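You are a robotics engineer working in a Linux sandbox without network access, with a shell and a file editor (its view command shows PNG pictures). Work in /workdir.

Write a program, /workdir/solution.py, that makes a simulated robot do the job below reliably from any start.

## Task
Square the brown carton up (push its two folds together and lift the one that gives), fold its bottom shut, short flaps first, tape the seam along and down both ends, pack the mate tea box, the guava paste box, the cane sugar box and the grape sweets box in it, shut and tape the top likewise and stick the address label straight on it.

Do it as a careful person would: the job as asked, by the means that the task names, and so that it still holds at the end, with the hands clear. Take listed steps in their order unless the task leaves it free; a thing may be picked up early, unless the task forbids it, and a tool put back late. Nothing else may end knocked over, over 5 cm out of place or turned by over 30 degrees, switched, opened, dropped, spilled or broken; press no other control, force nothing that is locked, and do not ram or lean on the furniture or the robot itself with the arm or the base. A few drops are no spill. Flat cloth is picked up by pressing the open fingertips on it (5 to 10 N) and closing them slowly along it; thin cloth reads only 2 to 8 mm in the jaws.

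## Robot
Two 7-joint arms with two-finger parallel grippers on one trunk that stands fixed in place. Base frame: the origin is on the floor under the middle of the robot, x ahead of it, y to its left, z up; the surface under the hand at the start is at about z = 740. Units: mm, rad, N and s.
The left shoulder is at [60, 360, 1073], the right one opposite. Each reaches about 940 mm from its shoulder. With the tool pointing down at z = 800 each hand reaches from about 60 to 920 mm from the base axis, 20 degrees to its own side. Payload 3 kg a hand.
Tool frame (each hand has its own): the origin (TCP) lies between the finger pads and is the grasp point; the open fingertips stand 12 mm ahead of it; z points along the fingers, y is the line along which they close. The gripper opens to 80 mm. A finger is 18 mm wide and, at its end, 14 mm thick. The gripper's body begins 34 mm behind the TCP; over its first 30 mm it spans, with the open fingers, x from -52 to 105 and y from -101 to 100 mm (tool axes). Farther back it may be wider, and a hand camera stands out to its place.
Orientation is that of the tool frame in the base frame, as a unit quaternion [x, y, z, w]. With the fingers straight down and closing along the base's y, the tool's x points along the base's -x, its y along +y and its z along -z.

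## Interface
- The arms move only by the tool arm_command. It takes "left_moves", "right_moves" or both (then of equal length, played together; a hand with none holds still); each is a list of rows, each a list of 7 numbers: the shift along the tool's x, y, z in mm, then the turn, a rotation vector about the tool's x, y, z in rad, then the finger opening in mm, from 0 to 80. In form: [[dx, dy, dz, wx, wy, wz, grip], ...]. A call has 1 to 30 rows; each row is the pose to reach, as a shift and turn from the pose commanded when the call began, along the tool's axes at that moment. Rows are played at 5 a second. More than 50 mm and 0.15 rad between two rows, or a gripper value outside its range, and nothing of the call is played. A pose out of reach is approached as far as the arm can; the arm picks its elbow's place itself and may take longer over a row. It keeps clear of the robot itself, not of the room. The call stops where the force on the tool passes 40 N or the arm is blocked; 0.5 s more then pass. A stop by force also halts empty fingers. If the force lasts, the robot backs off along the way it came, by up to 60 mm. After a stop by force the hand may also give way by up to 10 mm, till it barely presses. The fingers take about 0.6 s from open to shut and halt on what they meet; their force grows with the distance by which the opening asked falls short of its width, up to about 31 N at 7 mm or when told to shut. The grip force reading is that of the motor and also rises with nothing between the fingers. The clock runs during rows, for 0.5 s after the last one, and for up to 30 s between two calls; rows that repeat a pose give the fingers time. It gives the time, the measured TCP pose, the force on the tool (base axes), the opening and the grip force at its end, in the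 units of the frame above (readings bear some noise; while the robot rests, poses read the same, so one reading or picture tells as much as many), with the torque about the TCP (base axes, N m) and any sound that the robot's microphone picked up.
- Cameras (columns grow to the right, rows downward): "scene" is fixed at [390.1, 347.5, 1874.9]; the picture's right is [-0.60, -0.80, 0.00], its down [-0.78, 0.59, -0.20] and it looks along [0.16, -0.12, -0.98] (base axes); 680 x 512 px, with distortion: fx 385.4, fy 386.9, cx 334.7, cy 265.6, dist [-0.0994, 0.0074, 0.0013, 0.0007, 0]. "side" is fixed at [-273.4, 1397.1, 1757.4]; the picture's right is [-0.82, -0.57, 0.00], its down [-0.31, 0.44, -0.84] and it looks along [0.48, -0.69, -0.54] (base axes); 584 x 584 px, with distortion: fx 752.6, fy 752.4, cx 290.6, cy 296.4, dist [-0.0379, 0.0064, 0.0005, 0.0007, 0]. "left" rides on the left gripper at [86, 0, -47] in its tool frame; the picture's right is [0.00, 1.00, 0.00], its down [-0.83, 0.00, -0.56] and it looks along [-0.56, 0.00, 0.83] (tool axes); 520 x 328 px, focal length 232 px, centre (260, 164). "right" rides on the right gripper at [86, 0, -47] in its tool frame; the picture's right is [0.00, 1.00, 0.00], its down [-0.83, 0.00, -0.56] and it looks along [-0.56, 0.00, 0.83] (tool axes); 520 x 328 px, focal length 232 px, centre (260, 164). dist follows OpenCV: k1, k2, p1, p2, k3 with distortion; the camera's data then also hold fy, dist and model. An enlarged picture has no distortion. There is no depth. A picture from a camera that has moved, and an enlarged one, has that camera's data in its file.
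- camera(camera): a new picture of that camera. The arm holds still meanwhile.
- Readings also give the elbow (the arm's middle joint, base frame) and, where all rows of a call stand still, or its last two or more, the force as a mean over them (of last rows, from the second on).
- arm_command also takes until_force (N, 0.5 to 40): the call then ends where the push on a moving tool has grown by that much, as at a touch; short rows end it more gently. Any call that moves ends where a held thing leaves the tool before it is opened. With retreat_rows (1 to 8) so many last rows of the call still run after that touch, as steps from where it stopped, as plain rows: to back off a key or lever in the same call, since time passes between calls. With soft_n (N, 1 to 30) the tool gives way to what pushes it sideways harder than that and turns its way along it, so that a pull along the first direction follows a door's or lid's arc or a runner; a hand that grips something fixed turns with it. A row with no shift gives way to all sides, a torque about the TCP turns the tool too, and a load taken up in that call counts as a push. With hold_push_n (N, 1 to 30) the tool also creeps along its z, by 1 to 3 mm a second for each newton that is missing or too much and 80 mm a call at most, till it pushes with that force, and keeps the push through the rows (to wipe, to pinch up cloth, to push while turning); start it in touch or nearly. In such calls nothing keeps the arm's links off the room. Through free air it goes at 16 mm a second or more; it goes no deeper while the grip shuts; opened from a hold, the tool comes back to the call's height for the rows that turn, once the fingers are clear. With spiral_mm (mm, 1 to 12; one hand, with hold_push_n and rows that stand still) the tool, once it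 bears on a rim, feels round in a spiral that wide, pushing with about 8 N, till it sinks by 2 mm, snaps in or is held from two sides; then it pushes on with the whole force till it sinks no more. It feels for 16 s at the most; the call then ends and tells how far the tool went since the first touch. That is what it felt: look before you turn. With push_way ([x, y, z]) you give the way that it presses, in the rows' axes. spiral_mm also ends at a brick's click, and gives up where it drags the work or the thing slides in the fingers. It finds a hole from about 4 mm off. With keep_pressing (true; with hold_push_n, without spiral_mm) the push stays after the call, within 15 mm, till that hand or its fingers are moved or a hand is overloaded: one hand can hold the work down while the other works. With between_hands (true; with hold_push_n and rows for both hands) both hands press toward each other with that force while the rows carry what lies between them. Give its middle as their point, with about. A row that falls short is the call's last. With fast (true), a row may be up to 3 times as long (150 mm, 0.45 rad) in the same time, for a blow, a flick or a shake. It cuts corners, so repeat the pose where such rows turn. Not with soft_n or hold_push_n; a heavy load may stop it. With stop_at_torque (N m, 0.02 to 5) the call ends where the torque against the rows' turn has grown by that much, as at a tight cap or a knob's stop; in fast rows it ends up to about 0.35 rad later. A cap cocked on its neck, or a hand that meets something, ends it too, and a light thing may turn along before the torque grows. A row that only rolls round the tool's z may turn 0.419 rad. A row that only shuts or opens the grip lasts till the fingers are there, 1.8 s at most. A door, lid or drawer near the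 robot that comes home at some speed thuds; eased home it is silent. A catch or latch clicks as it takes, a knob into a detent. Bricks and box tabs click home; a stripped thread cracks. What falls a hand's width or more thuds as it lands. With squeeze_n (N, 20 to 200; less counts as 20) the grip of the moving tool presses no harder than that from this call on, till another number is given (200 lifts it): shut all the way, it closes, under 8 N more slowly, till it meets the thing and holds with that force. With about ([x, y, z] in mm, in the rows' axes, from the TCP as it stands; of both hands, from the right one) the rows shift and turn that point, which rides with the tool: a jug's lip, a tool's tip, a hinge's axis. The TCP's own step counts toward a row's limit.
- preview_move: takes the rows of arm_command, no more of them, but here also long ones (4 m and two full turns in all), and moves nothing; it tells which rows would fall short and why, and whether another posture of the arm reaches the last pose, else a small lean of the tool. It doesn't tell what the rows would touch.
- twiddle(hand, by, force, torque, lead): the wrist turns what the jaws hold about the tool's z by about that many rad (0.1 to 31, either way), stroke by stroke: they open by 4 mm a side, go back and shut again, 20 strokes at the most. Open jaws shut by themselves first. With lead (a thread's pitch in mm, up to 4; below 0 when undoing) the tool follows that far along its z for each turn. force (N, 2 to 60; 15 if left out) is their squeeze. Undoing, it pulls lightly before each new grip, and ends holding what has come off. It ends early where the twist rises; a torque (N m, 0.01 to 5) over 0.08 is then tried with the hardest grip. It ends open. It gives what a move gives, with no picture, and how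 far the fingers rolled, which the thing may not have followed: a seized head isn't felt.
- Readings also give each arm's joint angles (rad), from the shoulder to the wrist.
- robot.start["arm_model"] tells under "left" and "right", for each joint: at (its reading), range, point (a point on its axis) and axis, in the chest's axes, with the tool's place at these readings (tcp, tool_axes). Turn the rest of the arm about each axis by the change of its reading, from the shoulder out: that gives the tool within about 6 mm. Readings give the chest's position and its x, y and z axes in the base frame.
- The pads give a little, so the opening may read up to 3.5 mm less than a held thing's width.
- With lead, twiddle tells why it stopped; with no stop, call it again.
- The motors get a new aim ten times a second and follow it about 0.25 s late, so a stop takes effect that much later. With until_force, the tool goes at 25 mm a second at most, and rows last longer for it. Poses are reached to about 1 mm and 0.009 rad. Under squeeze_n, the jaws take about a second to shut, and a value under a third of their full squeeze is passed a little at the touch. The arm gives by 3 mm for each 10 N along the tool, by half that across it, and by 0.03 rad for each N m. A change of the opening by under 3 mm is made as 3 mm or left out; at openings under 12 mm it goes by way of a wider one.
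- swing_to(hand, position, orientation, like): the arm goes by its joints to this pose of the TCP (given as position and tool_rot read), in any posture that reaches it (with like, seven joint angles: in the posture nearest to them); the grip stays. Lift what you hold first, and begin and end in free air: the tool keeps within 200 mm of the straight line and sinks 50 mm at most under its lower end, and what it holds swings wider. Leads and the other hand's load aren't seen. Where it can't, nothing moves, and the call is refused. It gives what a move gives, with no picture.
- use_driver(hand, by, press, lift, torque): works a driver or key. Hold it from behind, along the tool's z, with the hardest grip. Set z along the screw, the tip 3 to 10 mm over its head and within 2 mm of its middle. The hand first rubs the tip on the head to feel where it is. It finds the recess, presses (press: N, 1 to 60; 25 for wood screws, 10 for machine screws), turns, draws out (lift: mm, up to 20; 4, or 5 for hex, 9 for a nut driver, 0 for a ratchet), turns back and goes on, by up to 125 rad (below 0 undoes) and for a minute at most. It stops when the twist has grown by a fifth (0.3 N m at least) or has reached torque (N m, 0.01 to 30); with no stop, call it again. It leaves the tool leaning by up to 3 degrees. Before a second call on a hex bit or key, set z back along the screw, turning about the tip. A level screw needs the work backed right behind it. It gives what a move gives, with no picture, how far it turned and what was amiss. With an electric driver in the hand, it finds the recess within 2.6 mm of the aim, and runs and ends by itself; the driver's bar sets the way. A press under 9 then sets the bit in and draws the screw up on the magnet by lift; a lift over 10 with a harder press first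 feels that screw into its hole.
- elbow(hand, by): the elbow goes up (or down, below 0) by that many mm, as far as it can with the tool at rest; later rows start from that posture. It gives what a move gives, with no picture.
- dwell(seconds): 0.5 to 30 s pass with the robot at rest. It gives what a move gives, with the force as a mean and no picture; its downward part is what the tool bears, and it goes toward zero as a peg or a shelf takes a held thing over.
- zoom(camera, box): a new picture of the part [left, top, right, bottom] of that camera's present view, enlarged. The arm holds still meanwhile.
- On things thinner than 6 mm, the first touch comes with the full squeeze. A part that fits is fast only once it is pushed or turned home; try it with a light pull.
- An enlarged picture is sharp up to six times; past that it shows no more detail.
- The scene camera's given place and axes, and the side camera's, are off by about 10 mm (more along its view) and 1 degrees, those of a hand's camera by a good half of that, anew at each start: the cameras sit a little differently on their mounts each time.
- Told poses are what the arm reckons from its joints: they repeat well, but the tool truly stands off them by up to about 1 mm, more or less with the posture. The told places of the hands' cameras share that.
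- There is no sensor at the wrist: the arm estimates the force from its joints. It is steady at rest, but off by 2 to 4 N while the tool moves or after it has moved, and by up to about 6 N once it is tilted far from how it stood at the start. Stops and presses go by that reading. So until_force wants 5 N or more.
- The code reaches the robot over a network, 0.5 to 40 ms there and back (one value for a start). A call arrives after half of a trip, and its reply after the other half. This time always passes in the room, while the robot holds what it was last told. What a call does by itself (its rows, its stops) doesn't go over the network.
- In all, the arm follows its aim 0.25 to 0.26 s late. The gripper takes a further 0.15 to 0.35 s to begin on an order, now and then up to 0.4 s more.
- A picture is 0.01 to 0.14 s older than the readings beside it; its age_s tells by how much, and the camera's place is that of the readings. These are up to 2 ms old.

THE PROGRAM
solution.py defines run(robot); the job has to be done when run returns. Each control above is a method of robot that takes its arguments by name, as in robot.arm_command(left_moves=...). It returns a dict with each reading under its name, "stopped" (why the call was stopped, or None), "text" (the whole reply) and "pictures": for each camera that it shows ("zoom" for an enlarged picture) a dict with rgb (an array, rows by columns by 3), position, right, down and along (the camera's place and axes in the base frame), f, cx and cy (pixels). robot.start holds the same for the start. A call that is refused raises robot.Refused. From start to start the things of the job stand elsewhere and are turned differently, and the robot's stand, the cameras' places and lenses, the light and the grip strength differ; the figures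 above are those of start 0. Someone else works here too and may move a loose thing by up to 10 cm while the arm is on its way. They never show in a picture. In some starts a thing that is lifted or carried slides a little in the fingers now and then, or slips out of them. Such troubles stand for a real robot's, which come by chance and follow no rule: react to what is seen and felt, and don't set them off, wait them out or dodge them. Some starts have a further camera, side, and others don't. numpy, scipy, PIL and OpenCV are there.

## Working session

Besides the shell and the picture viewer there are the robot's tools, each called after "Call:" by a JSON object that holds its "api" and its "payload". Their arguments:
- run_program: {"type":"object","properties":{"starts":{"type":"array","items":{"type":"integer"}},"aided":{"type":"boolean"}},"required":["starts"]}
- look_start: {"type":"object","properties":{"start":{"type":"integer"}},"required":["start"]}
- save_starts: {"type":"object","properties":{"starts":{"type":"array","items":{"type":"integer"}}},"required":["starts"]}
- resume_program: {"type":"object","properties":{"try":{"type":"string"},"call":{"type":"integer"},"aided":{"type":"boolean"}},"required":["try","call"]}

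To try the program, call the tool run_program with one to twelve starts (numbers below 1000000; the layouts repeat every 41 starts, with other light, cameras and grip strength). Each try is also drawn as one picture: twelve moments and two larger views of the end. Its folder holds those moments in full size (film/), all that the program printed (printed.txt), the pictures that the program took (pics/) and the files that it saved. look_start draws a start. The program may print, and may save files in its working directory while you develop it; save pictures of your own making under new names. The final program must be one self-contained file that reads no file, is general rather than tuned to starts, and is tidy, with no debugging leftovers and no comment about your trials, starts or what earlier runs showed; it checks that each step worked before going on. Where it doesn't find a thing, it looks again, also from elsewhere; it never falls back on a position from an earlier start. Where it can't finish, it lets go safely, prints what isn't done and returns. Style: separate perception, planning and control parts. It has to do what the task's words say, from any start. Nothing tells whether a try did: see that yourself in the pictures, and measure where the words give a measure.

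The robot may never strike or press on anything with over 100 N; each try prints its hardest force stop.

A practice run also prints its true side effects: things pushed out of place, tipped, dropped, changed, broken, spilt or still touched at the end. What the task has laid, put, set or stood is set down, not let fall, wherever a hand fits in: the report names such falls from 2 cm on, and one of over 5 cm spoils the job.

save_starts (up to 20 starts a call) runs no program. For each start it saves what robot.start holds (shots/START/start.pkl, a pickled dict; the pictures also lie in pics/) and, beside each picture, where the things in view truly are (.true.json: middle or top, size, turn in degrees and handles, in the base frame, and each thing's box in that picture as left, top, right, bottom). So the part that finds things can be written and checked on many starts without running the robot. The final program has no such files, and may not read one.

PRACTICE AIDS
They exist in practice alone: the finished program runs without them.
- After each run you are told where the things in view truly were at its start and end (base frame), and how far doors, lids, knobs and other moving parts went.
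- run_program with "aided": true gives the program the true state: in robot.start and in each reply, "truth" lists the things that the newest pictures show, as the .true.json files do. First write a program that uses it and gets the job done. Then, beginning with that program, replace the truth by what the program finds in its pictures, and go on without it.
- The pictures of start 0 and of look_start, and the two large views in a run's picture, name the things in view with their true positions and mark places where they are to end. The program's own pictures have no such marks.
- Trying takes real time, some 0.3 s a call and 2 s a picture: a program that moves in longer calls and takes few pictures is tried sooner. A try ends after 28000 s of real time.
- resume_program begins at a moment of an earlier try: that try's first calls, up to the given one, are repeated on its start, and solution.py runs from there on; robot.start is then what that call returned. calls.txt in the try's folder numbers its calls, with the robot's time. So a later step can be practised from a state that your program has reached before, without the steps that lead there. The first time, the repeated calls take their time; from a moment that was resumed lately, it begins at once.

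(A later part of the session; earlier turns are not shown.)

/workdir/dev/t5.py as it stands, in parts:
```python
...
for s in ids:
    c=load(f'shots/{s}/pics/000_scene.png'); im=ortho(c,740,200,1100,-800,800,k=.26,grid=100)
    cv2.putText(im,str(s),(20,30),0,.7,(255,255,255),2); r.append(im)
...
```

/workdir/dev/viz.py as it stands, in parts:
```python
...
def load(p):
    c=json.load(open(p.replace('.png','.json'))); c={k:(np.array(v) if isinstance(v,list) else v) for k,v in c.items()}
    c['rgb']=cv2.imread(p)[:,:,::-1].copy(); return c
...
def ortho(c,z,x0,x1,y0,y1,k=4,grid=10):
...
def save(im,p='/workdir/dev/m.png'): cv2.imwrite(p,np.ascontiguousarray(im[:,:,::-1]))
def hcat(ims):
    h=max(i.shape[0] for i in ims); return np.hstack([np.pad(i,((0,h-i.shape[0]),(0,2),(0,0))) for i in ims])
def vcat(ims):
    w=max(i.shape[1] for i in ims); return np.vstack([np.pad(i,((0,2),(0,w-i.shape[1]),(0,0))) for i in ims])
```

```bash
cd /workdir; for r in 017 041 042 045 049; do echo "#### $r"; awk '/^def run\(robot\)/{p=1} p' runs/${r}_start0/solution.py | grep -v '^STATES' | cut -c1-260; done; cat runs/017_start0/printed.txt | cut -c1-200 | tail -50
```

```text
#### 017
def run(robot):
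    b=Bot(robot)
    step=square(b,((6,0,4.5,4.5,32),(12,0,5,5,28),(20,2,6,5,22),(30,6,8,4,18),(45,14,10,2,14),(60,22,13,0,0),(75,28,16,0,0),(90,34,20,0,0),(105,39,26,-3,0),(115,42,32,-5,0),(125,44,38,-5,0),(135,46,44,-5,0)))
    b.zoom_at('side',(550,100,850),300)
    for row in ((125,44,38,-5,0),(110,40,30,-3,0),(100,37,25,0,0),(90,34,20,0,0),(80,30,18,0,0),(80,15,25,0,0),(80,2,35,0,0)): step(*row)
    b.zoom_at('side',(550,100,850),300)
    b.go(left=shift(b.cmd['left'],V(0,25,10)),right=shift(b.cmd['right'],V(0,-60,0)),step=8,hold=2); b.carton()
    b.call('dwell',seconds=10); b.carton()
#### 041
def run(robot):
    b=Bot(robot); b.pic('side'); b.zoom_at('side',V(540,-370,815),110)
    R=Ry(52)@axes(V(1,0,0),x=V(0,-1,0))
    P=tip(R,(521,-370,815)); q=best(b,'right',P); print(q)
    b.move('right',shift(b.cmd['right'],V(0,0,120)),g=36)
    b.swing('right',shift(P,V(0,0,180)),like=q); print(b.joints('right'))
    b.move('right',local(P,V(0,0,-25))); b.move('right',P,step=8,hold=1); lab(b,'at'); print(b.joints('right')); b.zoom_at('side',V(520,-370,815),80)
    b.move('right',g=0,hold=4); lab(b,'shut'); b.zoom_at('side',V(520,-370,815),80)
    for d in ((-5,10),(-10,30),(-15,60),(-20,100),(-20,150)):
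        b.move('right',shift(P,V(d[0],0,d[1])),step=6,hold=1); b.zoom_at('side',V(540+d[0],-370,815+d[1]/2),110); lab(b,str(d))
    b.pic('right')
#### 042
def run(robot):
    b=Bot(robot); X,Y,TOP=560,76,939.5
    R=Rz(90)@Ry(52)@axes(V(1,0,0),x=V(0,-1,0))
    P=lambda d,h: T(R,V(X,Y+57-d,TOP+h)-R[:,2]*11)
    q=best(b,'right',P(90,20)); print(q)
    b.move('right',shift(b.cmd['right'],V(30,0,130)))
    b.swing('right',P(47,190),like=q); print(b.joints('right'))
    def z(tag): b.zoom_at('side',V(X,Y,TOP+20),110); lab(b,tag)
    b.move('right',P(47,100),hold=1); z('over')
    for d,h in((47,82),(70,60),(84,40),(91,20),(93.5,11)):
        b.move('right',P(d,h),step=5,hold=1); z(str((d,h)))
    b.move('right',g=20,hold=3); z('open')
    b.move('right',local(P(93.5,11),V(0,0,-30)),step=5,hold=1); z('back')
    b.move('right',shift(b.cmd['right'],V(0,-50,100)),hold=1); z('away')
#### 045
def run(robot):
    b=Bot(robot); b.pic('scene'); b.pic('side'); X,Y=602,76
    ex=V(1,0,0)
    def inner(side,beta,r,R):
        # finger on the inner face of the long flap on that side
        return flapfinger(V(X+side*75,Y+side*40,861),side*ex,beta,r,R,half=54)
    RL=leaned(-ex,0); RR=leaned(ex,15)
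    P=lambda beta,r,g=0:{'left':shift(inner(1,beta,r,RL),-ex*g),'right':shift(inner(-1,beta,r,RR),ex*g)}
    p=P(0,58,3)
    print(b.joints('left'),b.joints('right'),b.cmd['left'][:3,3],b.cmd['right'][:3,3])
    b.go(left=shift(b.cmd['left'],V(0,0,1150-b.cmd['left'][2,3])),right=shift(b.cmd['right'],V(0,0,1150-b.cmd['right'][2,3])),gl=80,gr=80)
    for h,o in(('left',V(30,0,170)),('right',V(-30,0,170))):
        G=shift(p[h],o); b.move(h,G); print(b.joints(h))
    both(b,{h:shift(p[h],V(0,0,40)) for h in HANDS}); two(b)
    both(b,p,step=8); two(b); b.pic('side')
    for beta in(20,40,60,80):
        both(b,P(beta,56),step=8,hold=1); two(b,str(beta))
    both(b,P(30,56),step=12,hold=1); two(b,'back')
    both(b,P(80,56),step=12,hold=1); b.call('dwell',seconds=20); two(b,'held')
    both(b,P(30,56),step=12,hold=1); two(b,'back')
    both(b,P(100,56),step=12,hold=1); two(b,'100')
    both(b,P(30,56),step=12,hold=1); two(b,'back')
    both(b,{h:shift(b.cmd[h],V(0,0,100)) for h in HANDS}); b.pic('side')
#### 049
def run(robot):
    b=Bot(robot); b.pic('scene'); b.pic('side'); C=T(Rz(-2),(607,78,0)); R0=axes(-UP,x=V(1,0,0))
    b.go(left=shift(b.cmd["left"],V(-100,300,50)),right=shift(b.cmd["right"],V(50,-350,50)),step=40)
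    for name,rho,tau,floor in(('guava paste box',18,26,747),('grape sweets box',-18,26,747),('mate tea box',0,20,781),('cane sugar box',0,20,819)):
        o=b.truth[name]; c=np.array(o['centre']); L,Wd,Hh=o['size']; d=Rz(o['yaw'])@V(1,0,0); d*=np.sign(d@(c-V(60,360,0))); a=np.radians(20)
        B=T(Rz(o['yaw']),c); P=T(axes(d*np.sin(a)-UP*np.cos(a),x=d),c+d*18+V(0,0,Hh/2-5))
        b.swing('left',shift(P,V(0,0,250)),like=best(b,'left',P)); b.move('left',shift(P,V(0,0,40)),g=80,step=45); b.move('left',P,step=8); b.move('left',g=0,hold=5,squeeze_n=20); b.show()
        b.move('left',shift(P,V(0,0,300)),hold=2,step=45)
        cor=app(inv(P)@B,np.array([[i*L,j*Wd,k*Hh] for i in(-.5,.5) for j in(-.5,.5) for k in(-.5,.5)]))
        def Q(rho,z):
            R=Rx(rho)@Ry(-tau)@R0; return C@T(R,(18,67*R[1,2],z))
        z=floor+2-app(Q(rho,0),cor)[:,2].min(); print(name,'z',z)
        b.swing('left',Q(0,1060),like=best(b,'left',Q(0,820))); b.move('left',Q(0,930)); b.move('left',Q(0,max(z,855)),step=10,hold=1); two(b)
        b.move('left',[Q(rho,max(z,830)),Q(rho,z)],step=5,turn=.06,hold=2); b.zoom_at('side',(607,78,870),170); two(b); print(b.truth[name],b.joints('left'))
        b.move('left',g=Wd+8,hold=3); b.move('left',[Q(rho,max(z,830)),Q(0,max(z,860))],step=8,turn=.08); b.move('left',Q(0,1060)); b.move('left',shift(Q(0,1060),V(-60,300,0)),step=45); b.zoom_at('scene',(607,78,800),200); two(b); print(b.truth[name])
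        t=b.truth['brown carton inside']; C=T(Rz(t['yaw']+90),(*t['top'][:2],0))
#4  t=7 l p=[549.9 280.5 752.5] F=[-0.2  0.7 -1.4] w=30.2 | r p=[ 550.4 -119.4  753.4] F=[-0.7 -3.   1.5] w=30.4  
11.00114911906694
28.452804811574353
32.45420304222419
6 F 30.8 pre 13.6 [ 0.2 31.4 -1.1] [  1.1 -30.2  -1.4] None
    carton [576.0, 155.0, 742.0] yaw -90.0 tilt 0 bb=0.0 bt=0.0 bw=175.4 fb=0.0 ft=0.0 lb=0.0 lt=0.0 lw=4.6
12 F 28.7 pre 12.4 [-0.1 29.1 -2.4] [  1.5 -28.2   1.2] None
    carton [576.0, 155.0, 742.0] yaw -90.0 tilt 0 bb=0.0 bt=0.0 bw=169.1 fb=0.0 ft=0.0 lb=0.0 lt=0.0 lw=10.9
20 F 23.1 pre 9.3 [-0.5 23.4 -2.5] [  0.4 -22.7   1.7] None
    carton [575.0, 155.0, 744.0] yaw -90.0 tilt 1 bb=0.0 bt=0.0 bw=162.6 fb=0.1 ft=0.1 lb=0.0 lt=0.0 lw=17.4
30 F 19.0 pre 7.0 [ 0.3 18.2 -1.2] [  1.1 -19.8   1.5] None
    carton [576.0, 155.0, 751.0] yaw -90.0 tilt 5 bb=0.0 bt=0.0 bw=152.7 fb=0.1 ft=0.1 lb=0.0 lt=0.0 lw=27.3
45 F 13.1 pre 4.7 [ 0.5 11.4  0.5] [  3.6 -14.6   4.4] None
    carton [576.0, 152.0, 766.0] yaw -90.0 tilt 13 bb=0.0 bt=0.0 bw=136.1 fb=0.1 ft=0.1 lb=0.0 lt=0.0 lw=43.9
60 F 12.6 pre 4.7 [ 0.3 11.   1.7] [  0.7 -14.2   2.6] None
    carton [576.0, 147.0, 781.0] yaw -90.0 tilt 21 bb=0.0 bt=0.0 bw=120.2 fb=0.1 ft=0.1 lb=0.0 lt=0.0 lw=59.8
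75 F 11.8 pre 4.7 [-0.6 11.4  3.4] [  0.2 -12.1   7.8] None
    carton [576.0, 142.0, 792.0] yaw -90.0 tilt 27 bb=0.0 bt=0.0 bw=103.8 fb=0.1 ft=0.1 lb=0.0 lt=0.0 lw=76.2
90 F 6.2 pre 4.7 [ 0.9  7.1 -0.1] [ 0.4 -5.4 -1.7] None
    carton [575.0, 133.0, 801.0] yaw -90.0 tilt 33 bb=0.0 bt=0.0 bw=86.8 fb=0.1 ft=0.1 lb=0.0 lt=0.0 lw=93.2
105 F 2.7 pre 4.7 [ 0.2  2.2 -2.7] [ 0.8 -3.3 -1.6] None
    carton [575.0, 124.0, 809.0] yaw -90.0 tilt 38 bb=0.0 bt=0.0 bw=70.5 fb=0.1 ft=0.1 lb=0.0 lt=0.0 lw=109.5
115 F 1.7 pre 4.7 [ 0.9  1.7 -3.6] [ 1.6 -1.7 -2.3] None
    carton [575.0, 119.0, 814.0] yaw -90.0 tilt 40 bb=0.0 bt=0.0 bw=60.4 fb=0.1 ft=0.1 lb=0.0 lt=0.0 lw=119.6
125 F 2.5 pre 4.7 [ 0.3  2.3 -3.8] [ 1.3 -2.8 -0.6] None
    carton [575.0, 117.0, 816.0] yaw -90.0 tilt 43 bb=0.0 bt=0.0 bw=50.4 fb=0.1 ft=0.0 lb=0.0 lt=0.0 lw=129.6
135 F 15.0 pre 4.7 [-0.3 14.6 -2.4] [  1.7 -15.4  -2.7] None
    carton [576.0, 122.0, 820.0] yaw -90.0 tilt 46 bb=0.0 bt=0.0 bw=45.0 fb=0.1 ft=0.0 lb=0.0 lt=0.0 lw=135.0
125 F 1.4 pre 4.7 [ 0.   2.2 -2.7] [ 2.3 -0.6 -1. ] None
    carton [574.0, 116.0, 816.0] yaw -90.0 tilt 43 bb=0.0 bt=0.0 bw=50.1 fb=0.1 lb=0.0 lt=0.0 lw=129.9 rb=-0.0 rw=129.9
110 F 0.7 pre 4.7 [ 0.1  0.2 -3.1] [-0.1 -1.1 -0.2] None
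    carton [575.0, 122.0, 810.0] yaw -90.0 tilt 39 bb=0.0 bt=0.0 bw=65.2 fb=0.1 lb=0.0 lt=0.0 lw=114.8 rb=-0.0 rw=114.8
100 F -0.7 pre 4.7 [-0.4 -0.7 -1.8] [ 1.1  0.6 -1.7] None
    carton [574.0, 126.0, 806.0] yaw -90.0 tilt 36 bb=0.0 bt=0.0 bw=75.1 fb=0.1 lb=0.0 lt=0.0 lw=104.9 rb=-0.0 rw=104.9
90 F 1.7 pre 4.7 [-0.3  0.9 -1.6] [ 0.9 -2.5 -1.1] None
    carton [574.0, 130.0, 801.0] yaw -90.0 tilt 33 bb=0.0 bt=0.0 bw=85.4 fb=0.1 lb=0.0 lt=0.0 lw=94.6 rb=-0.0 rw=94.6
80 F 2.0 pre 4.7 [-0.6  2.6 -0.4] [ 1.8 -1.4  1.3] None
    carton [575.0, 134.0, 795.0] yaw -90.0 tilt 29 bb=0.0 bt=0.0 bw=95.6 fb=0.1 lb=0.0 lt=0.0 lw=84.5 rb=-0.0 rw=84.4
80 F 0.0 pre 4.7 [-0.2 -0.6 -2.1] [ 2.  -0.7 -2.2] None
    carton [574.0, 143.0, 768.0] yaw -90.0 tilt 14 bb=0.0 bt=0.0 bw=95.4 fb=0.1 lb=0.0 lt=0.0 lw=84.6 rb=-0.0 rw=84.6
80 F 0.3 pre 4.7 [-0.2  0.3 -2.2] [ 0.9 -0.2 -1.7] stopped in row 4 (left hand): the force on the tool passed its limit at 40 N (the readings are from after the stop); the commanded pose is now the me
    carton [574.0, 145.0, 742.0] yaw -90.0 tilt 0 bb=0.0 bw=100.1 fb=0.1 ft=0.1 lb=0.0 lt=0.0 lw=79.9 rb=-0.0 rw=79.9
    carton [574.0, 145.0, 742.0] yaw -90.0 tilt 0 bw=100.2 fb=0.1 ft=0.1 lb=0.0 lt=0.0 lw=79.8 rb=-0.0 rw=79.8
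    carton [574.0, 145.0, 742.0] yaw -90.0 tilt 0 bw=100.2 fb=0.1 ft=0.1 lb=0.0 lt=0.0 lw=79.8 rb=-0.0 rw=79.8
```

View /workdir/start0/pics/000_scene.png

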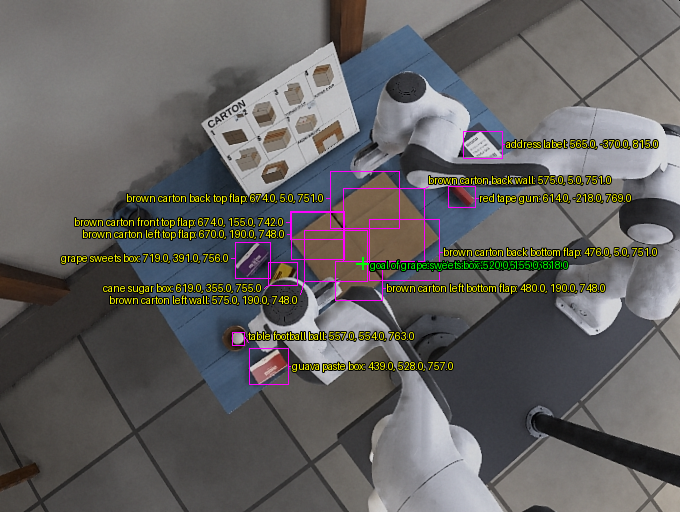

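```bash
cd /workdir; cat dev/t2.py; python3 dev/t2.py | cut -c1-220
```

```text
import json,glob,numpy as np,pickle
np.set_printoptions(precision=0,suppress=True,linewidth=200)
for s in range(41):
    t={}
    for f in glob.glob(f'shots/{s}/pics/*.true.json'):
        for o in json.load(open(f))['things']: t[o['name']]=o
    g=t.get('red tape gun'); l=t.get('address label'); c=t['brown carton']
    line='%2d c %4.0f %4.0f %4.0f'%(s,*c['centre'][:2],c['yaw'])
    if g: line+=' | gun h %4.0f %4.0f %3.0f'%(*g['handles'][0][:2],g['yaw'])
    if l: line+=' | lab %4.0f %4.0f %4.0f'%(*l['centre'][:2],l['yaw'])
    if g and l:
        a=np.radians(g['yaw']); R=np.array([[np.cos(a),np.sin(a)],[-np.sin(a),np.cos(a)]])
        d=R@(np.array(l['centre'][:2])-g['handles'][0][:2]); line+=' in gun %4.0f %4.0f %3.0f'%(*d,l['yaw']+90-g['yaw'])
    line+=' | '+' '.join('%3.0f,%3.0f'%tuple(t[k]['centre'][:2]) if k in t else '   -   ' for k in('mate tea box','guava paste box','cane sugar box','grape sweets box'))
    oth=[k for k in t if not k.startswith('brown') and 'box' not in k and k not in('red tape gun','address label')]
    line+=' '+' '.join('%s %.0f,%.0f'%(k[-6:],*t[k]['centre'][:2]) for k in oth)
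    print(line)
s=pickle.load(open('shots/0/start.pkl','rb'))
for h in('left','right'):
    print(h,[ (j['range']) for j in s['arm_model'][h]['joints']] if 'joints' in s['arm_model'][h] else s['arm_model'][h])
 0 c  575  155  -90 | gun h  522 -243   5 | lab  565 -370  -90 in gun   32 -130  -5 | 506,385 439,528 619,355 719,391 l ball 557,554
 1 c  675  155  -90 | gun h  622 -243   5 | lab  665 -370  -90 in gun   32 -130  -5 | 690,358 553,328 814,371 752,499 l ball 657,554 n dish 660,560
 2 c  546   50  -70 | gun h  585 -403  14 | lab  655 -551 -111 in gun   32 -161 -35 | 521,257 468,381 662,257 792,287 l ball 609,420
 3 c  623  124  -91 | lab  677 -383 -114 | 657,341 612,459 794,331 805,454 l ball 618,560 n dish 624,563
 4 c  626  170  -87 | lab  509 -388 -101 | 495,360 566,451 639,339 743,408 l ball 592,541 n dish 597,546
 5 c  675   55  -90 | lab  665 -470  -90 | 595,250 595,350 718,318 764,437 l ball 657,454 n dish 660,460
 6 c  681  109  -80 | gun h  638 -267   2 | lab  610 -445  -93 in gun  -34 -177  -5 | 640,297 625,382 903,257 775,323 feeder 636,-446 l ball 631,518
 7 c  630  -12  -97 | gun h  511 -380   6 | lab  679 -529 -102 in gun  152 -166 -18 | 542,169 536,276 726,164 679,282 l ball 507,415 n dish 511,421
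 8 c  712   32 -121 | gun h  598 -342  -1 | lab  632 -485  -84 in gun   36 -142   7 | 703,255 570,312 865,261 896,387 l ball 688,374 n dish 691,380
 9 c  575  105  -90 | lab  565 -420  -90 | 468,261 450,471 708,291 644,445 l ball 557,504 n dish 560,510
10 c  572   29  -82 | lab  609 -553  -66 | 632,242 509,293 764,200 814,341 l ball 562,406 n dish 563,412
11 c  575  123  -64 | gun h  580 -234  -4 | lab  541 -403 -128 in gun  -27 -171 -34 | 499,345 463,457 643,339 656,474 l ball 611,579
12 c  606  114  -90 | gun h  572 -224  -8 | lab  523 -398 -109 in gun  -24 -179 -11 | 629,448 499,338 654,320 770,392 l ball 479,519 n dish 483,524 feeder 547,-407
13 c  534   14  -69 | gun h  571 -353   8 | lab  658 -493 -118 in gun   67 -151 -36 | 472,246 484,345 695,238 594,227 feeder 680,-505 l ball 491,480 n dish 492,486
14 c  675  155  -90 | gun h  622 -244   5 | lab  665 -370  -90 in gun   32 -129  -5 | 597,326 595,450 730,350 772,460 l ball 657,554 n dish 660,560
15 c  575   55  -90 | gun h  522 -343   5 | lab  565 -470  -90 in gun   32 -130  -5 | 453,259 458,420 689,222 649,392 l ball 557,454
16 c  648   44  -86 | gun h  618 -350  18 | lab  563 -521  -64 in gun -105 -146   8 | 509,296 609,353 662,242 801,319 l ball 568,467 n dish 567,473
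17 c  583  137  -69 | gun h  605 -231  -3 | lab  547 -380 -103 in gun  -50 -152 -10 | 472,337 569,474 706,370 587,372 l ball 498,577 n dish 501,583
18 c  575    5  -90 | lab  565 -520  -90 | 464,188 495,300 615,183 725,310 
19 c  661   43  -72 | gun h  639 -325  14 | lab  504 -484  -90 in gun -169 -122 -14 | 535,243 512,332 747,223 706,342 l ball 642,430 n dish 647,434
20 c  534  173  -91 | lab  644 -389  -93 | 519,335 554,451 662,365 672,490 l ball 503,596 n dish 508,600
21 c  632   59 -119 | lab  530 -500  -78 | 480,236 456,372 646,265 739,371 l ball 590,405 n dish 593,411
22 c  597   -3  -90 | gun h  539 -375  14 | lab  601 -542 -112 in gun   20 -177 -36 | 624,194 456,304 719,182 575,313 l ball 469,416 n dish 474,420
23 c  620   89  -65 | gun h  569 -280   2 | lab  658 -459 -125 in gun   83 -182 -37 | 622,297 737,494 785,269 764,387 l ball 611,530 n dish 617,533
24 c  619  142  -99 | gun h  522 -243   5 | lab  565 -370  -90 in gun   32 -130  -5 | 457,338 495,450 722,307 687,489 l ball 557,554 n dish 560,560
25 c  549   59  -97 | gun h  558 -328  18 | lab  629 -498  -69 in gun   15 -184   3 | 519,248 500,370 661,282 676,390 l ball 541,499 n dish 546,503
26 c  672  179  -87 | lab  770 -413  -73 | 607,358 649,453 758,339 854,493 l ball 722,569 n dish 726,574
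27 c  586  108   13 | gun h  602 -169  23 | lab  604 -333  -86 in gun  -62 -152 -19 | 512,327 551,512 634,339 777,540 l ball 564,638 n dish 565,644
28 c  572  -12  -85 | gun h  572 -358   6 | lab  595 -565 -100 in gun    1 -208 -16 | 570,199 552,308 733,213 864,249 l ball 692,376 n dish 696,381
29 c  668   25  -89 | lab  577 -478  -95 | 591,247 543,362 723,267 808,394 l ball 697,446
30 c  575  155  -90 | gun h  522 -243   5 | lab  565 -370  -90 in gun   32 -130  -5 | 457,531 527,352 633,335 729,348 l ball 557,554 n dish 560,560
31 c  683  110  -93 | gun h  731 -262   6 | lab  685 -471  -78 in gun  -68 -203   6 | 605,299 648,408 795,307 876,426 
32 c  649  178  -90 | lab  687 -409  -74 | 561,360 606,466 721,358 842,407 l ball 592,569 n dish 593,575
33 c  575  155  -90 | gun h  522 -243   5 | lab  565 -370  -90 in gun   32 -130  -5 | 473,334 541,461 615,345 710,448 l ball 557,554 n dish 560,560
34 c  657   38 -100 | gun h  641 -316  -8 | lab  583 -508  -82 in gun  -31 -198  16 | 578,234 590,367 710,301 847,400 l ball 586,493 feeder 609,-505 n dish 589,498
35 c  602   33  -64 | gun h  565 -325   7 | lab  708 -497 -111 in gun  121 -188 -28 | 524,244 556,349 663,317 766,371 l ball 594,455
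36 c  646  163  -75 | gun h  602 -204  13 | lab  503 -375  -93 in gun -135 -144 -16 | 473,315 456,436 592,363 806,332 l ball 643,571 n dish 648,575
37 c  743   55  -94 | gun h  581 -322  16 | lab  725 -505  -99 in gun   88 -216 -25 | 527,261 581,362 725,231 716,384 l ball 588,440 n dish 591,446
38 c  611  165   14 | gun h  600 -214  15 | lab  544 -389  -82 in gun  -99 -155  -7 | 515,379 514,534 683,388 723,560 l ball 612,535 n dish 616,540
39 c  733   35  -94 | gun h  617 -347   0 | lab  735 -493  -97 in gun  118 -146  -7 | 595,216 633,339 760,280 836,390 l ball 697,462 n dish 703,465
40 c  725  105  -90 | gun h  691 -244   5 | lab  644 -431 -100 in gun  -63 -182 -15 | 672,318 687,415 795,282 825,442 l ball 709,538 n dish 712,544
left {'at': [-0.05952, -0.36059, 0.04136, 2.5494, 0.01745, 0.95452, -0.03054], 'range': [[-2.86234, 2.86234], [-1.72788, 1.72788], [-2.86234, 2.86234], [0.10472, 3.03687], [-2.86234, 2.86234], [-0.57596, 3.12414], [-3.64
right {'at': [0.44314, 0.49375, 0.08081, 1.54915, -0.04276, 1.10008, 0.53337], 'range': [[-2.86234, 2.86234], [-1.72788, 1.72788], [-2.86234, 2.86234], [0.10472, 3.03687], [-2.86234, 2.86234], [-0.57596, 3.12414], [-3.64
```

```bash
cd /workdir; df -h . | tail -1; cat > dev/t8.py <<'E'
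import sys; sys.path.insert(0,'dev')
from viz import *
ims=[]
for s in map(int,sys.argv[1:]):
    c=load(f'shots/{s}/pics/000_scene.png'); im=ortho(c,740,300,1100,-600,700,k=.38,grid=100); cv2.putText(im,str(s),(200,295),0,.6,(255,0,0),2); ims.append(im)
save(vcat([hcat(ims[i:i+3]) for i in range(0,len(ims),3)]))
E
python3 dev/t8.py 13 20 2 25 27 38 7 37 39; python3 - <<'E'
import json
for o in json.load(open('/workdir/shots/13/pics/000_scene.true.json'))['things']:
    if 'top flap' not in o['name']: print({k:v for k,v in o.items() if k!='box'})
E
```

```text
/dev/vda        252G  1.9G   80G   3% /
{'name': 'brown carton', 'centre': [534.0, 14.0, 742.0], 'size': [220.0, 121.0, 4.0], 'yaw': -69.0, 'tilt': 0, 'foot_top_z': [740.0, 743.0]}
{'name': 'mate tea box', 'centre': [472.0, 246.0, 759.0], 'size': [100.0, 56.0, 38.0], 'yaw': 4.0, 'tilt': 0, 'foot_top_z': [740.0, 778.0]}
{'name': 'brown carton inside', 'top': [483.0, -6.0, 818.0], 'size': [208.0, 138.0], 'yaw': -69.0}
{'name': 'guava paste box', 'centre': [484.0, 345.0, 757.0], 'size': [95.0, 54.0, 34.0], 'yaw': 171.0, 'tilt': 0, 'foot_top_z': [740.0, 774.0]}
{'name': 'cane sugar box', 'centre': [695.0, 238.0, 755.0], 'size': [90.0, 52.0, 30.0], 'yaw': 118.0, 'tilt': 0, 'foot_top_z': [740.0, 770.0]}
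{'name': 'grape sweets box', 'centre': [594.0, 227.0, 756.0], 'size': [95.0, 50.0, 32.0], 'yaw': -66.0, 'tilt': 0, 'foot_top_z': [740.0, 772.0]}
{'name': 'address label', 'centre': [658.0, -493.0, 815.0], 'size': [76.0, 114.0, 0.0], 'yaw': -118.0, 'tilt': 0, 'foot_top_z': [814.0, 816.0]}
{'name': 'red tape gun', 'centre': [661.0, -323.0, 769.0], 'size': [307.0, 125.0, 58.0], 'yaw': 8.0, 'tilt': 0, 'foot_top_z': [740.0, 798.0], 'handles': [[571.0, -353.0, 769.0]]}
{'name': 'brown carton back wall', 'centre': [588.0, -126.0, 751.0], 'moves': 'turns', 'axis': [-0.93, -0.36, 0.0], 'pivot': [627.0, -229.0, 749.0], 'now': 178.0, 'shut_open': [90.0, 0.0]}
{'name': 'brown carton back bottom flap', 'centre': [495.0, -161.0, 751.0], 'handles': [[480.0, -205.0, 751.0]], 'moves': 'turns', 'axis': [0.36, -0.93, 0.0], 'pivot': [531.0, -148.0, 751.0], 'now': 0.0, 'shut_open': [90.0, 0.0]}
{'name': 'label feeder', 'centre': [680.0, -505.0, 777.0], 'size': [120.0, 118.0, 75.0], 'yaw': -118.0, 'tilt': 0, 'foot_top_z': [740.0, 815.0]}
{'name': 'table football ball', 'centre': [491.0, 480.0, 763.0], 'size': [33.0, 33.0, 34.0], 'yaw': -155.0, 'tilt': 45, 'foot_top_z': [734.0, 792.0]}
{'name': 'small wooden dish', 'centre': [492.0, 486.0, 754.0], 'size': [72.0, 70.0, 29.0], 'yaw': -69.0, 'tilt': 0, 'foot_top_z': [740.0, 769.0]}
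{'name': 'brown carton front bottom flap', 'centre': [442.0, -21.0, 742.0], 'handles': [[401.0, 1.0, 742.0]], 'moves': 'turns', 'axis': [-0.36, 0.93, 0.0], 'pivot': [477.0, -8.0, 742.0], 'now': 0.0, 'shut_open': [90.0, 0.0]}
```

View /workdir/dev/m.png

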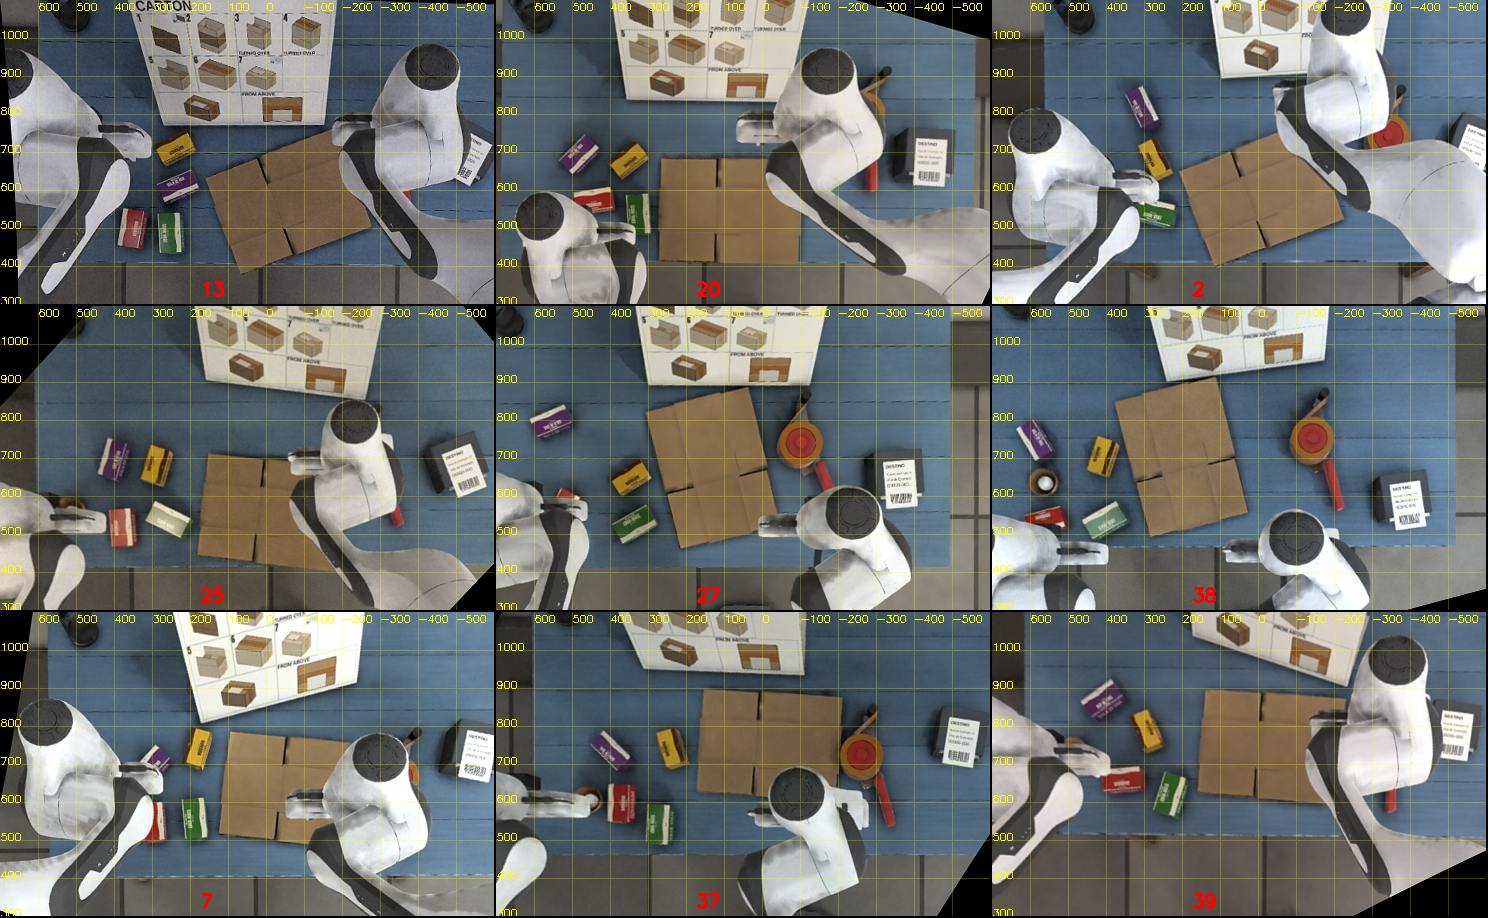

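```bash
mkdir -p /workdir/src; cd /workdir
cat > src/00_head.py <<'E'
"""Square a flat carton, tape its bottom, pack four boxes, tape its top and label it.

The file has five parts: geometry and shapes, perception, planning, control and the job.
Lengths are in mm, angles in degrees unless they are joint angles, forces in N.
A pose or frame is a 4 x 4 matrix in the robot's base frame.
"""
import itertools
from dataclasses import dataclass, field, replace

import cv2
import numpy as np
from scipy.optimize import least_squares
from scipy.spatial.transform import Rotation

HANDS = ('left', 'right')
SIDE = {'left': 1, 'right': -1}
TABLE = 740.0


class Setback(Exception):
    """A step did not have the effect that it should have."""


E
cat > src/10_geometry.py <<'E'
# ======================================================================== geometry

X, Y, Z = np.eye(3)


def vec(*values):
    return np.array(values, float)


def unit(v):
    return np.asarray(v, float) / np.linalg.norm(v)


def sin(degrees):
    return np.sin(np.radians(degrees))


def cos(degrees):
    return np.cos(np.radians(degrees))


def wrap(degrees, period=360.0):
    return (degrees + period / 2) % period - period / 2


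def azimuth(v):
    return np.degrees(np.arctan2(v[1], v[0]))


def turn(axis, degrees):
    """Rotation matrix about a unit axis."""
    return cv2.Rodrigues(np.asarray(axis, float) * np.radians(degrees))[0]


def frame(rotation=None, origin=(0, 0, 0)):
    m = np.eye(4)
    if rotation is not None:
        m[:3, :3] = rotation
    m[:3, 3] = origin
    return m


def planar(x, y, yaw, z=0.0):
    return frame(turn(Z, yaw), (x, y, z))


def yaw_of(pose):
    return azimuth(pose[:3, 0])


def inverse(pose):
    return frame(pose[:3, :3].T, -pose[:3, :3].T @ pose[:3, 3])


def carry(pose, points):
    """Points given in a frame, expressed in that frame's parent."""
    return np.asarray(points, float) @ pose[:3, :3].T + pose[:3, 3]


def shifted(pose, by):
    return frame(pose[:3, :3], pose[:3, 3] + by)


def raised(pose, by):
    return shifted(pose, by * Z)


def at_height(pose, z):
    return raised(pose, z - pose[2, 3])


def backed(pose, by):
    """A tool pose drawn back along its fingers."""
    return shifted(pose, -by * pose[:3, 2])


def rotation_vector(matrix):
    return Rotation.from_matrix(matrix).as_rotvec()


def blend(a, b, share):
    step = rotation_vector(a[:3, :3].T @ b[:3, :3]) * share
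    return frame(a[:3, :3] @ cv2.Rodrigues(step)[0], a[:3, 3] + (b[:3, 3] - a[:3, 3]) * share)


def apart(a, b):
    """Distance and angle between two poses."""
    angle = np.linalg.norm(rotation_vector(a[:3, :3].T @ b[:3, :3]))
    return np.linalg.norm(a[:3, 3] - b[:3, 3]), np.degrees(angle)


def grid(xs, ys, zs):
    return np.array(list(itertools.product(xs, ys, zs)), float)


def corners(size):
    return grid(*[(-s / 2, s / 2) for s in size])


def pointing_down(heading, lean=0.0, roll=0.0):
    """Tool orientation with the fingers down and the camera toward `heading`.

    `lean` tips the hand's top toward the camera's side, `roll` tips it to the left of that side.
    """
    return turn(Z, heading) @ turn(Y, lean) @ turn(X, 180 - roll)


E
cat > src/50_control.py <<'E'
# ======================================================================== control

class Arms:
    """Moves the two arms and keeps track of what they were told and what they report."""

    ROWS_PER_SECOND = 5
    ROWS_PER_CALL = 30

    def __init__(self, robot):
        self.robot = robot
        self.readings = robot.start
        self.sounds = []
        self.aim = {hand: self.pose(hand) for hand in HANDS}
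        self.opening = {hand: float(np.clip(self.width(hand), 0, 80)) for hand in HANDS}

    def call(self, control, **arguments):
        reply = getattr(self.robot, control)(**arguments)
        if 'left_position' in reply:
            self.readings = reply
        self.sounds += [line for line in reply['text'].splitlines() if line.startswith('heard')]
        return reply

    def pose(self, hand):
        rotation = Rotation.from_quat(self.readings[hand + '_tool_rot']).as_matrix()
        return frame(rotation, self.readings[hand + '_position'])

    def force(self, hand):
        return np.array(self.readings[hand + '_contact_force'])

    def width(self, hand):
        return self.readings[hand + '_grip_width']

    def joints(self, hand):
        return np.array(self.readings[hand + '_joint angles'])

    def picture(self, hand):
        """A picture from a hand's camera, with the pose of that hand."""
        return self.call('camera', camera=hand)['pictures'][hand], self.pose(hand)

    def wait(self, seconds):
        self.call('dwell', seconds=seconds)

    def move(self, paths, speed=150.0, spin=35.0, opening=None, settle=0, **options):
        """Play poses through together; `paths` maps hands to a pose or to equally long lists.

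        Raises Setback if a force stops the move (unless it was asked to) or a hand falls short.
        """
        self.opening.update(opening or {})
        rows = self._rows(paths, speed, spin, settle)
        count = len(next(iter(rows.values())))
        for part in np.array_split(np.arange(count), -(-count // self.ROWS_PER_CALL)):
            moves = {hand + '_moves': [self._row(hand, poses[i]) for i in part] for hand, poses in rows.items()}
            reply = self.call('arm_command', **moves, **options)
            short = [hand for hand, poses in rows.items() if self._fell_short(hand, poses[part[-1]], reply)]
            for hand, poses in rows.items():
                self.aim[hand] = self.pose(hand) if reply['stopped'] or hand in short else poses[part[-1]]
            if reply['stopped'] and 'until_force' in options:
                return reply
            if reply['stopped'] or short:
                raise Setback(reply['stopped'] or f'the {short[0]} hand fell short of its aim')
        return reply

    def grip(self, openings, settle=3, **options):
        self.move({hand: self.aim[hand] for hand in openings}, opening=openings, settle=settle, **options)

    def swing(self, hand, pose, posture):
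        """Go to a pose by the joints, through free air."""
        try:
            reply = self.call('swing_to', hand=hand, position=pose[:3, 3].tolist(), like=posture.tolist(),
                              orientation=Rotation.from_matrix(pose[:3, :3]).as_quat().tolist())
        except self.robot.Refused as refusal:
            raise Setback(f'the {hand} arm cannot swing there: {refusal}')
        self.aim[hand] = self.pose(hand) if reply['stopped'] else pose
        if reply['stopped']:
            raise Setback(reply['stopped'])

    def _rows(self, paths, speed, spin, settle):
        paths = {hand: [path] if isinstance(path, np.ndarray) else list(path) for hand, path in paths.items()}
        per_row = vec(min(speed, 240), min(spin, 41)) / self.ROWS_PER_SECOND
        rows = {hand: [] for hand in paths}
        last = dict(self.aim)
        for goals in zip(*paths.values()):
            goals = dict(zip(paths, goals))
            count = max(1, int(np.ceil(max(np.max(apart(last[hand], goals[hand]) / per_row) for hand in goals))))
            for hand, goal in goals.items():
                rows[hand] += [blend(last[hand], goal, (i + 1) / count) for i in range(count)]
            last = goals
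        return {hand: poses + poses[-1:] * settle for hand, poses in rows.items()}

    def _row(self, hand, pose):
        step = inverse(self.aim[hand]) @ pose
        return [*step[:3, 3].tolist(), *rotation_vector(step[:3, :3]).tolist(), float(self.opening[hand])]

    def _fell_short(self, hand, goal, reply):
        distance, angle = apart(self.pose(hand), goal)
        if 'out of reach' in reply['text']:
            return distance > 5 or angle > 2
        return distance > 18 or angle > 8


E
cat > dev/mk.sh <<'E'
#!/bin/bash
# mk.sh            -> final solution.py from src/
# mk.sh a.py b.py  -> the same with dev overlays appended
cd /workdir; cat src/*.py > solution.py; for f in "$@"; do cat dev/$f >> solution.py; done
if [ -n "$R" ]; then f=$(ls runs/${R}_*/states.pkl runs/${R}_*/*/states.pkl 2>/dev/null | head -1); python3 - "$f" >> solution.py <<'P'
import sys,pickle,base64,zlib,os
S=pickle.load(open(sys.argv[1],'rb')); k=int(os.environ['K'])
print('RESUME=%r'%base64.b64encode(S[k]).decode())
P
fi
python3 -m py_compile solution.py && echo built $(wc -l < solution.py)
E
chmod +x dev/mk.sh
cat > dev/sv.py <<'E'
import pickle,time
SURVEY=((540,340,180,-10),(600,400,90,-15),(640,300,20,-20),(600,320,90,-45),(580,200,90,0))
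def run(robot):
    a=Arms(robot); t0=time.time(); views=[]; truth={}
    a.move({h:at_height(a.aim[h],1130) for h in HANDS},speed=240)
    for x,y,hd,ln in SURVEY:
        a.move({h:frame(pointing_down(SIDE[h]*hd,ln),(x,SIDE[h]*y,1130)) for h in HANDS},speed=240,spin=41,settle=1)
        for h in HANDS:
            p,P=a.picture(h); views.append((h,p,P))
            for o in a.readings['truth']['things'] if isinstance(a.readings['truth'],dict) else a.readings['truth']: truth[o['name']]=o
    pickle.dump((views,truth,robot.start['arm_model']),open('survey.pkl','wb')); print(a.readings['clock'],time.time()-t0,{k:v for k,v in p.items() if k!='rgb'})
    print({k:v for k,v in truth.items() if 'brown' not in k and 'box' not in k and 'gun' not in k and 'label' not in k})
E
dev/mk.sh sv.py
```

```text
built 242
```

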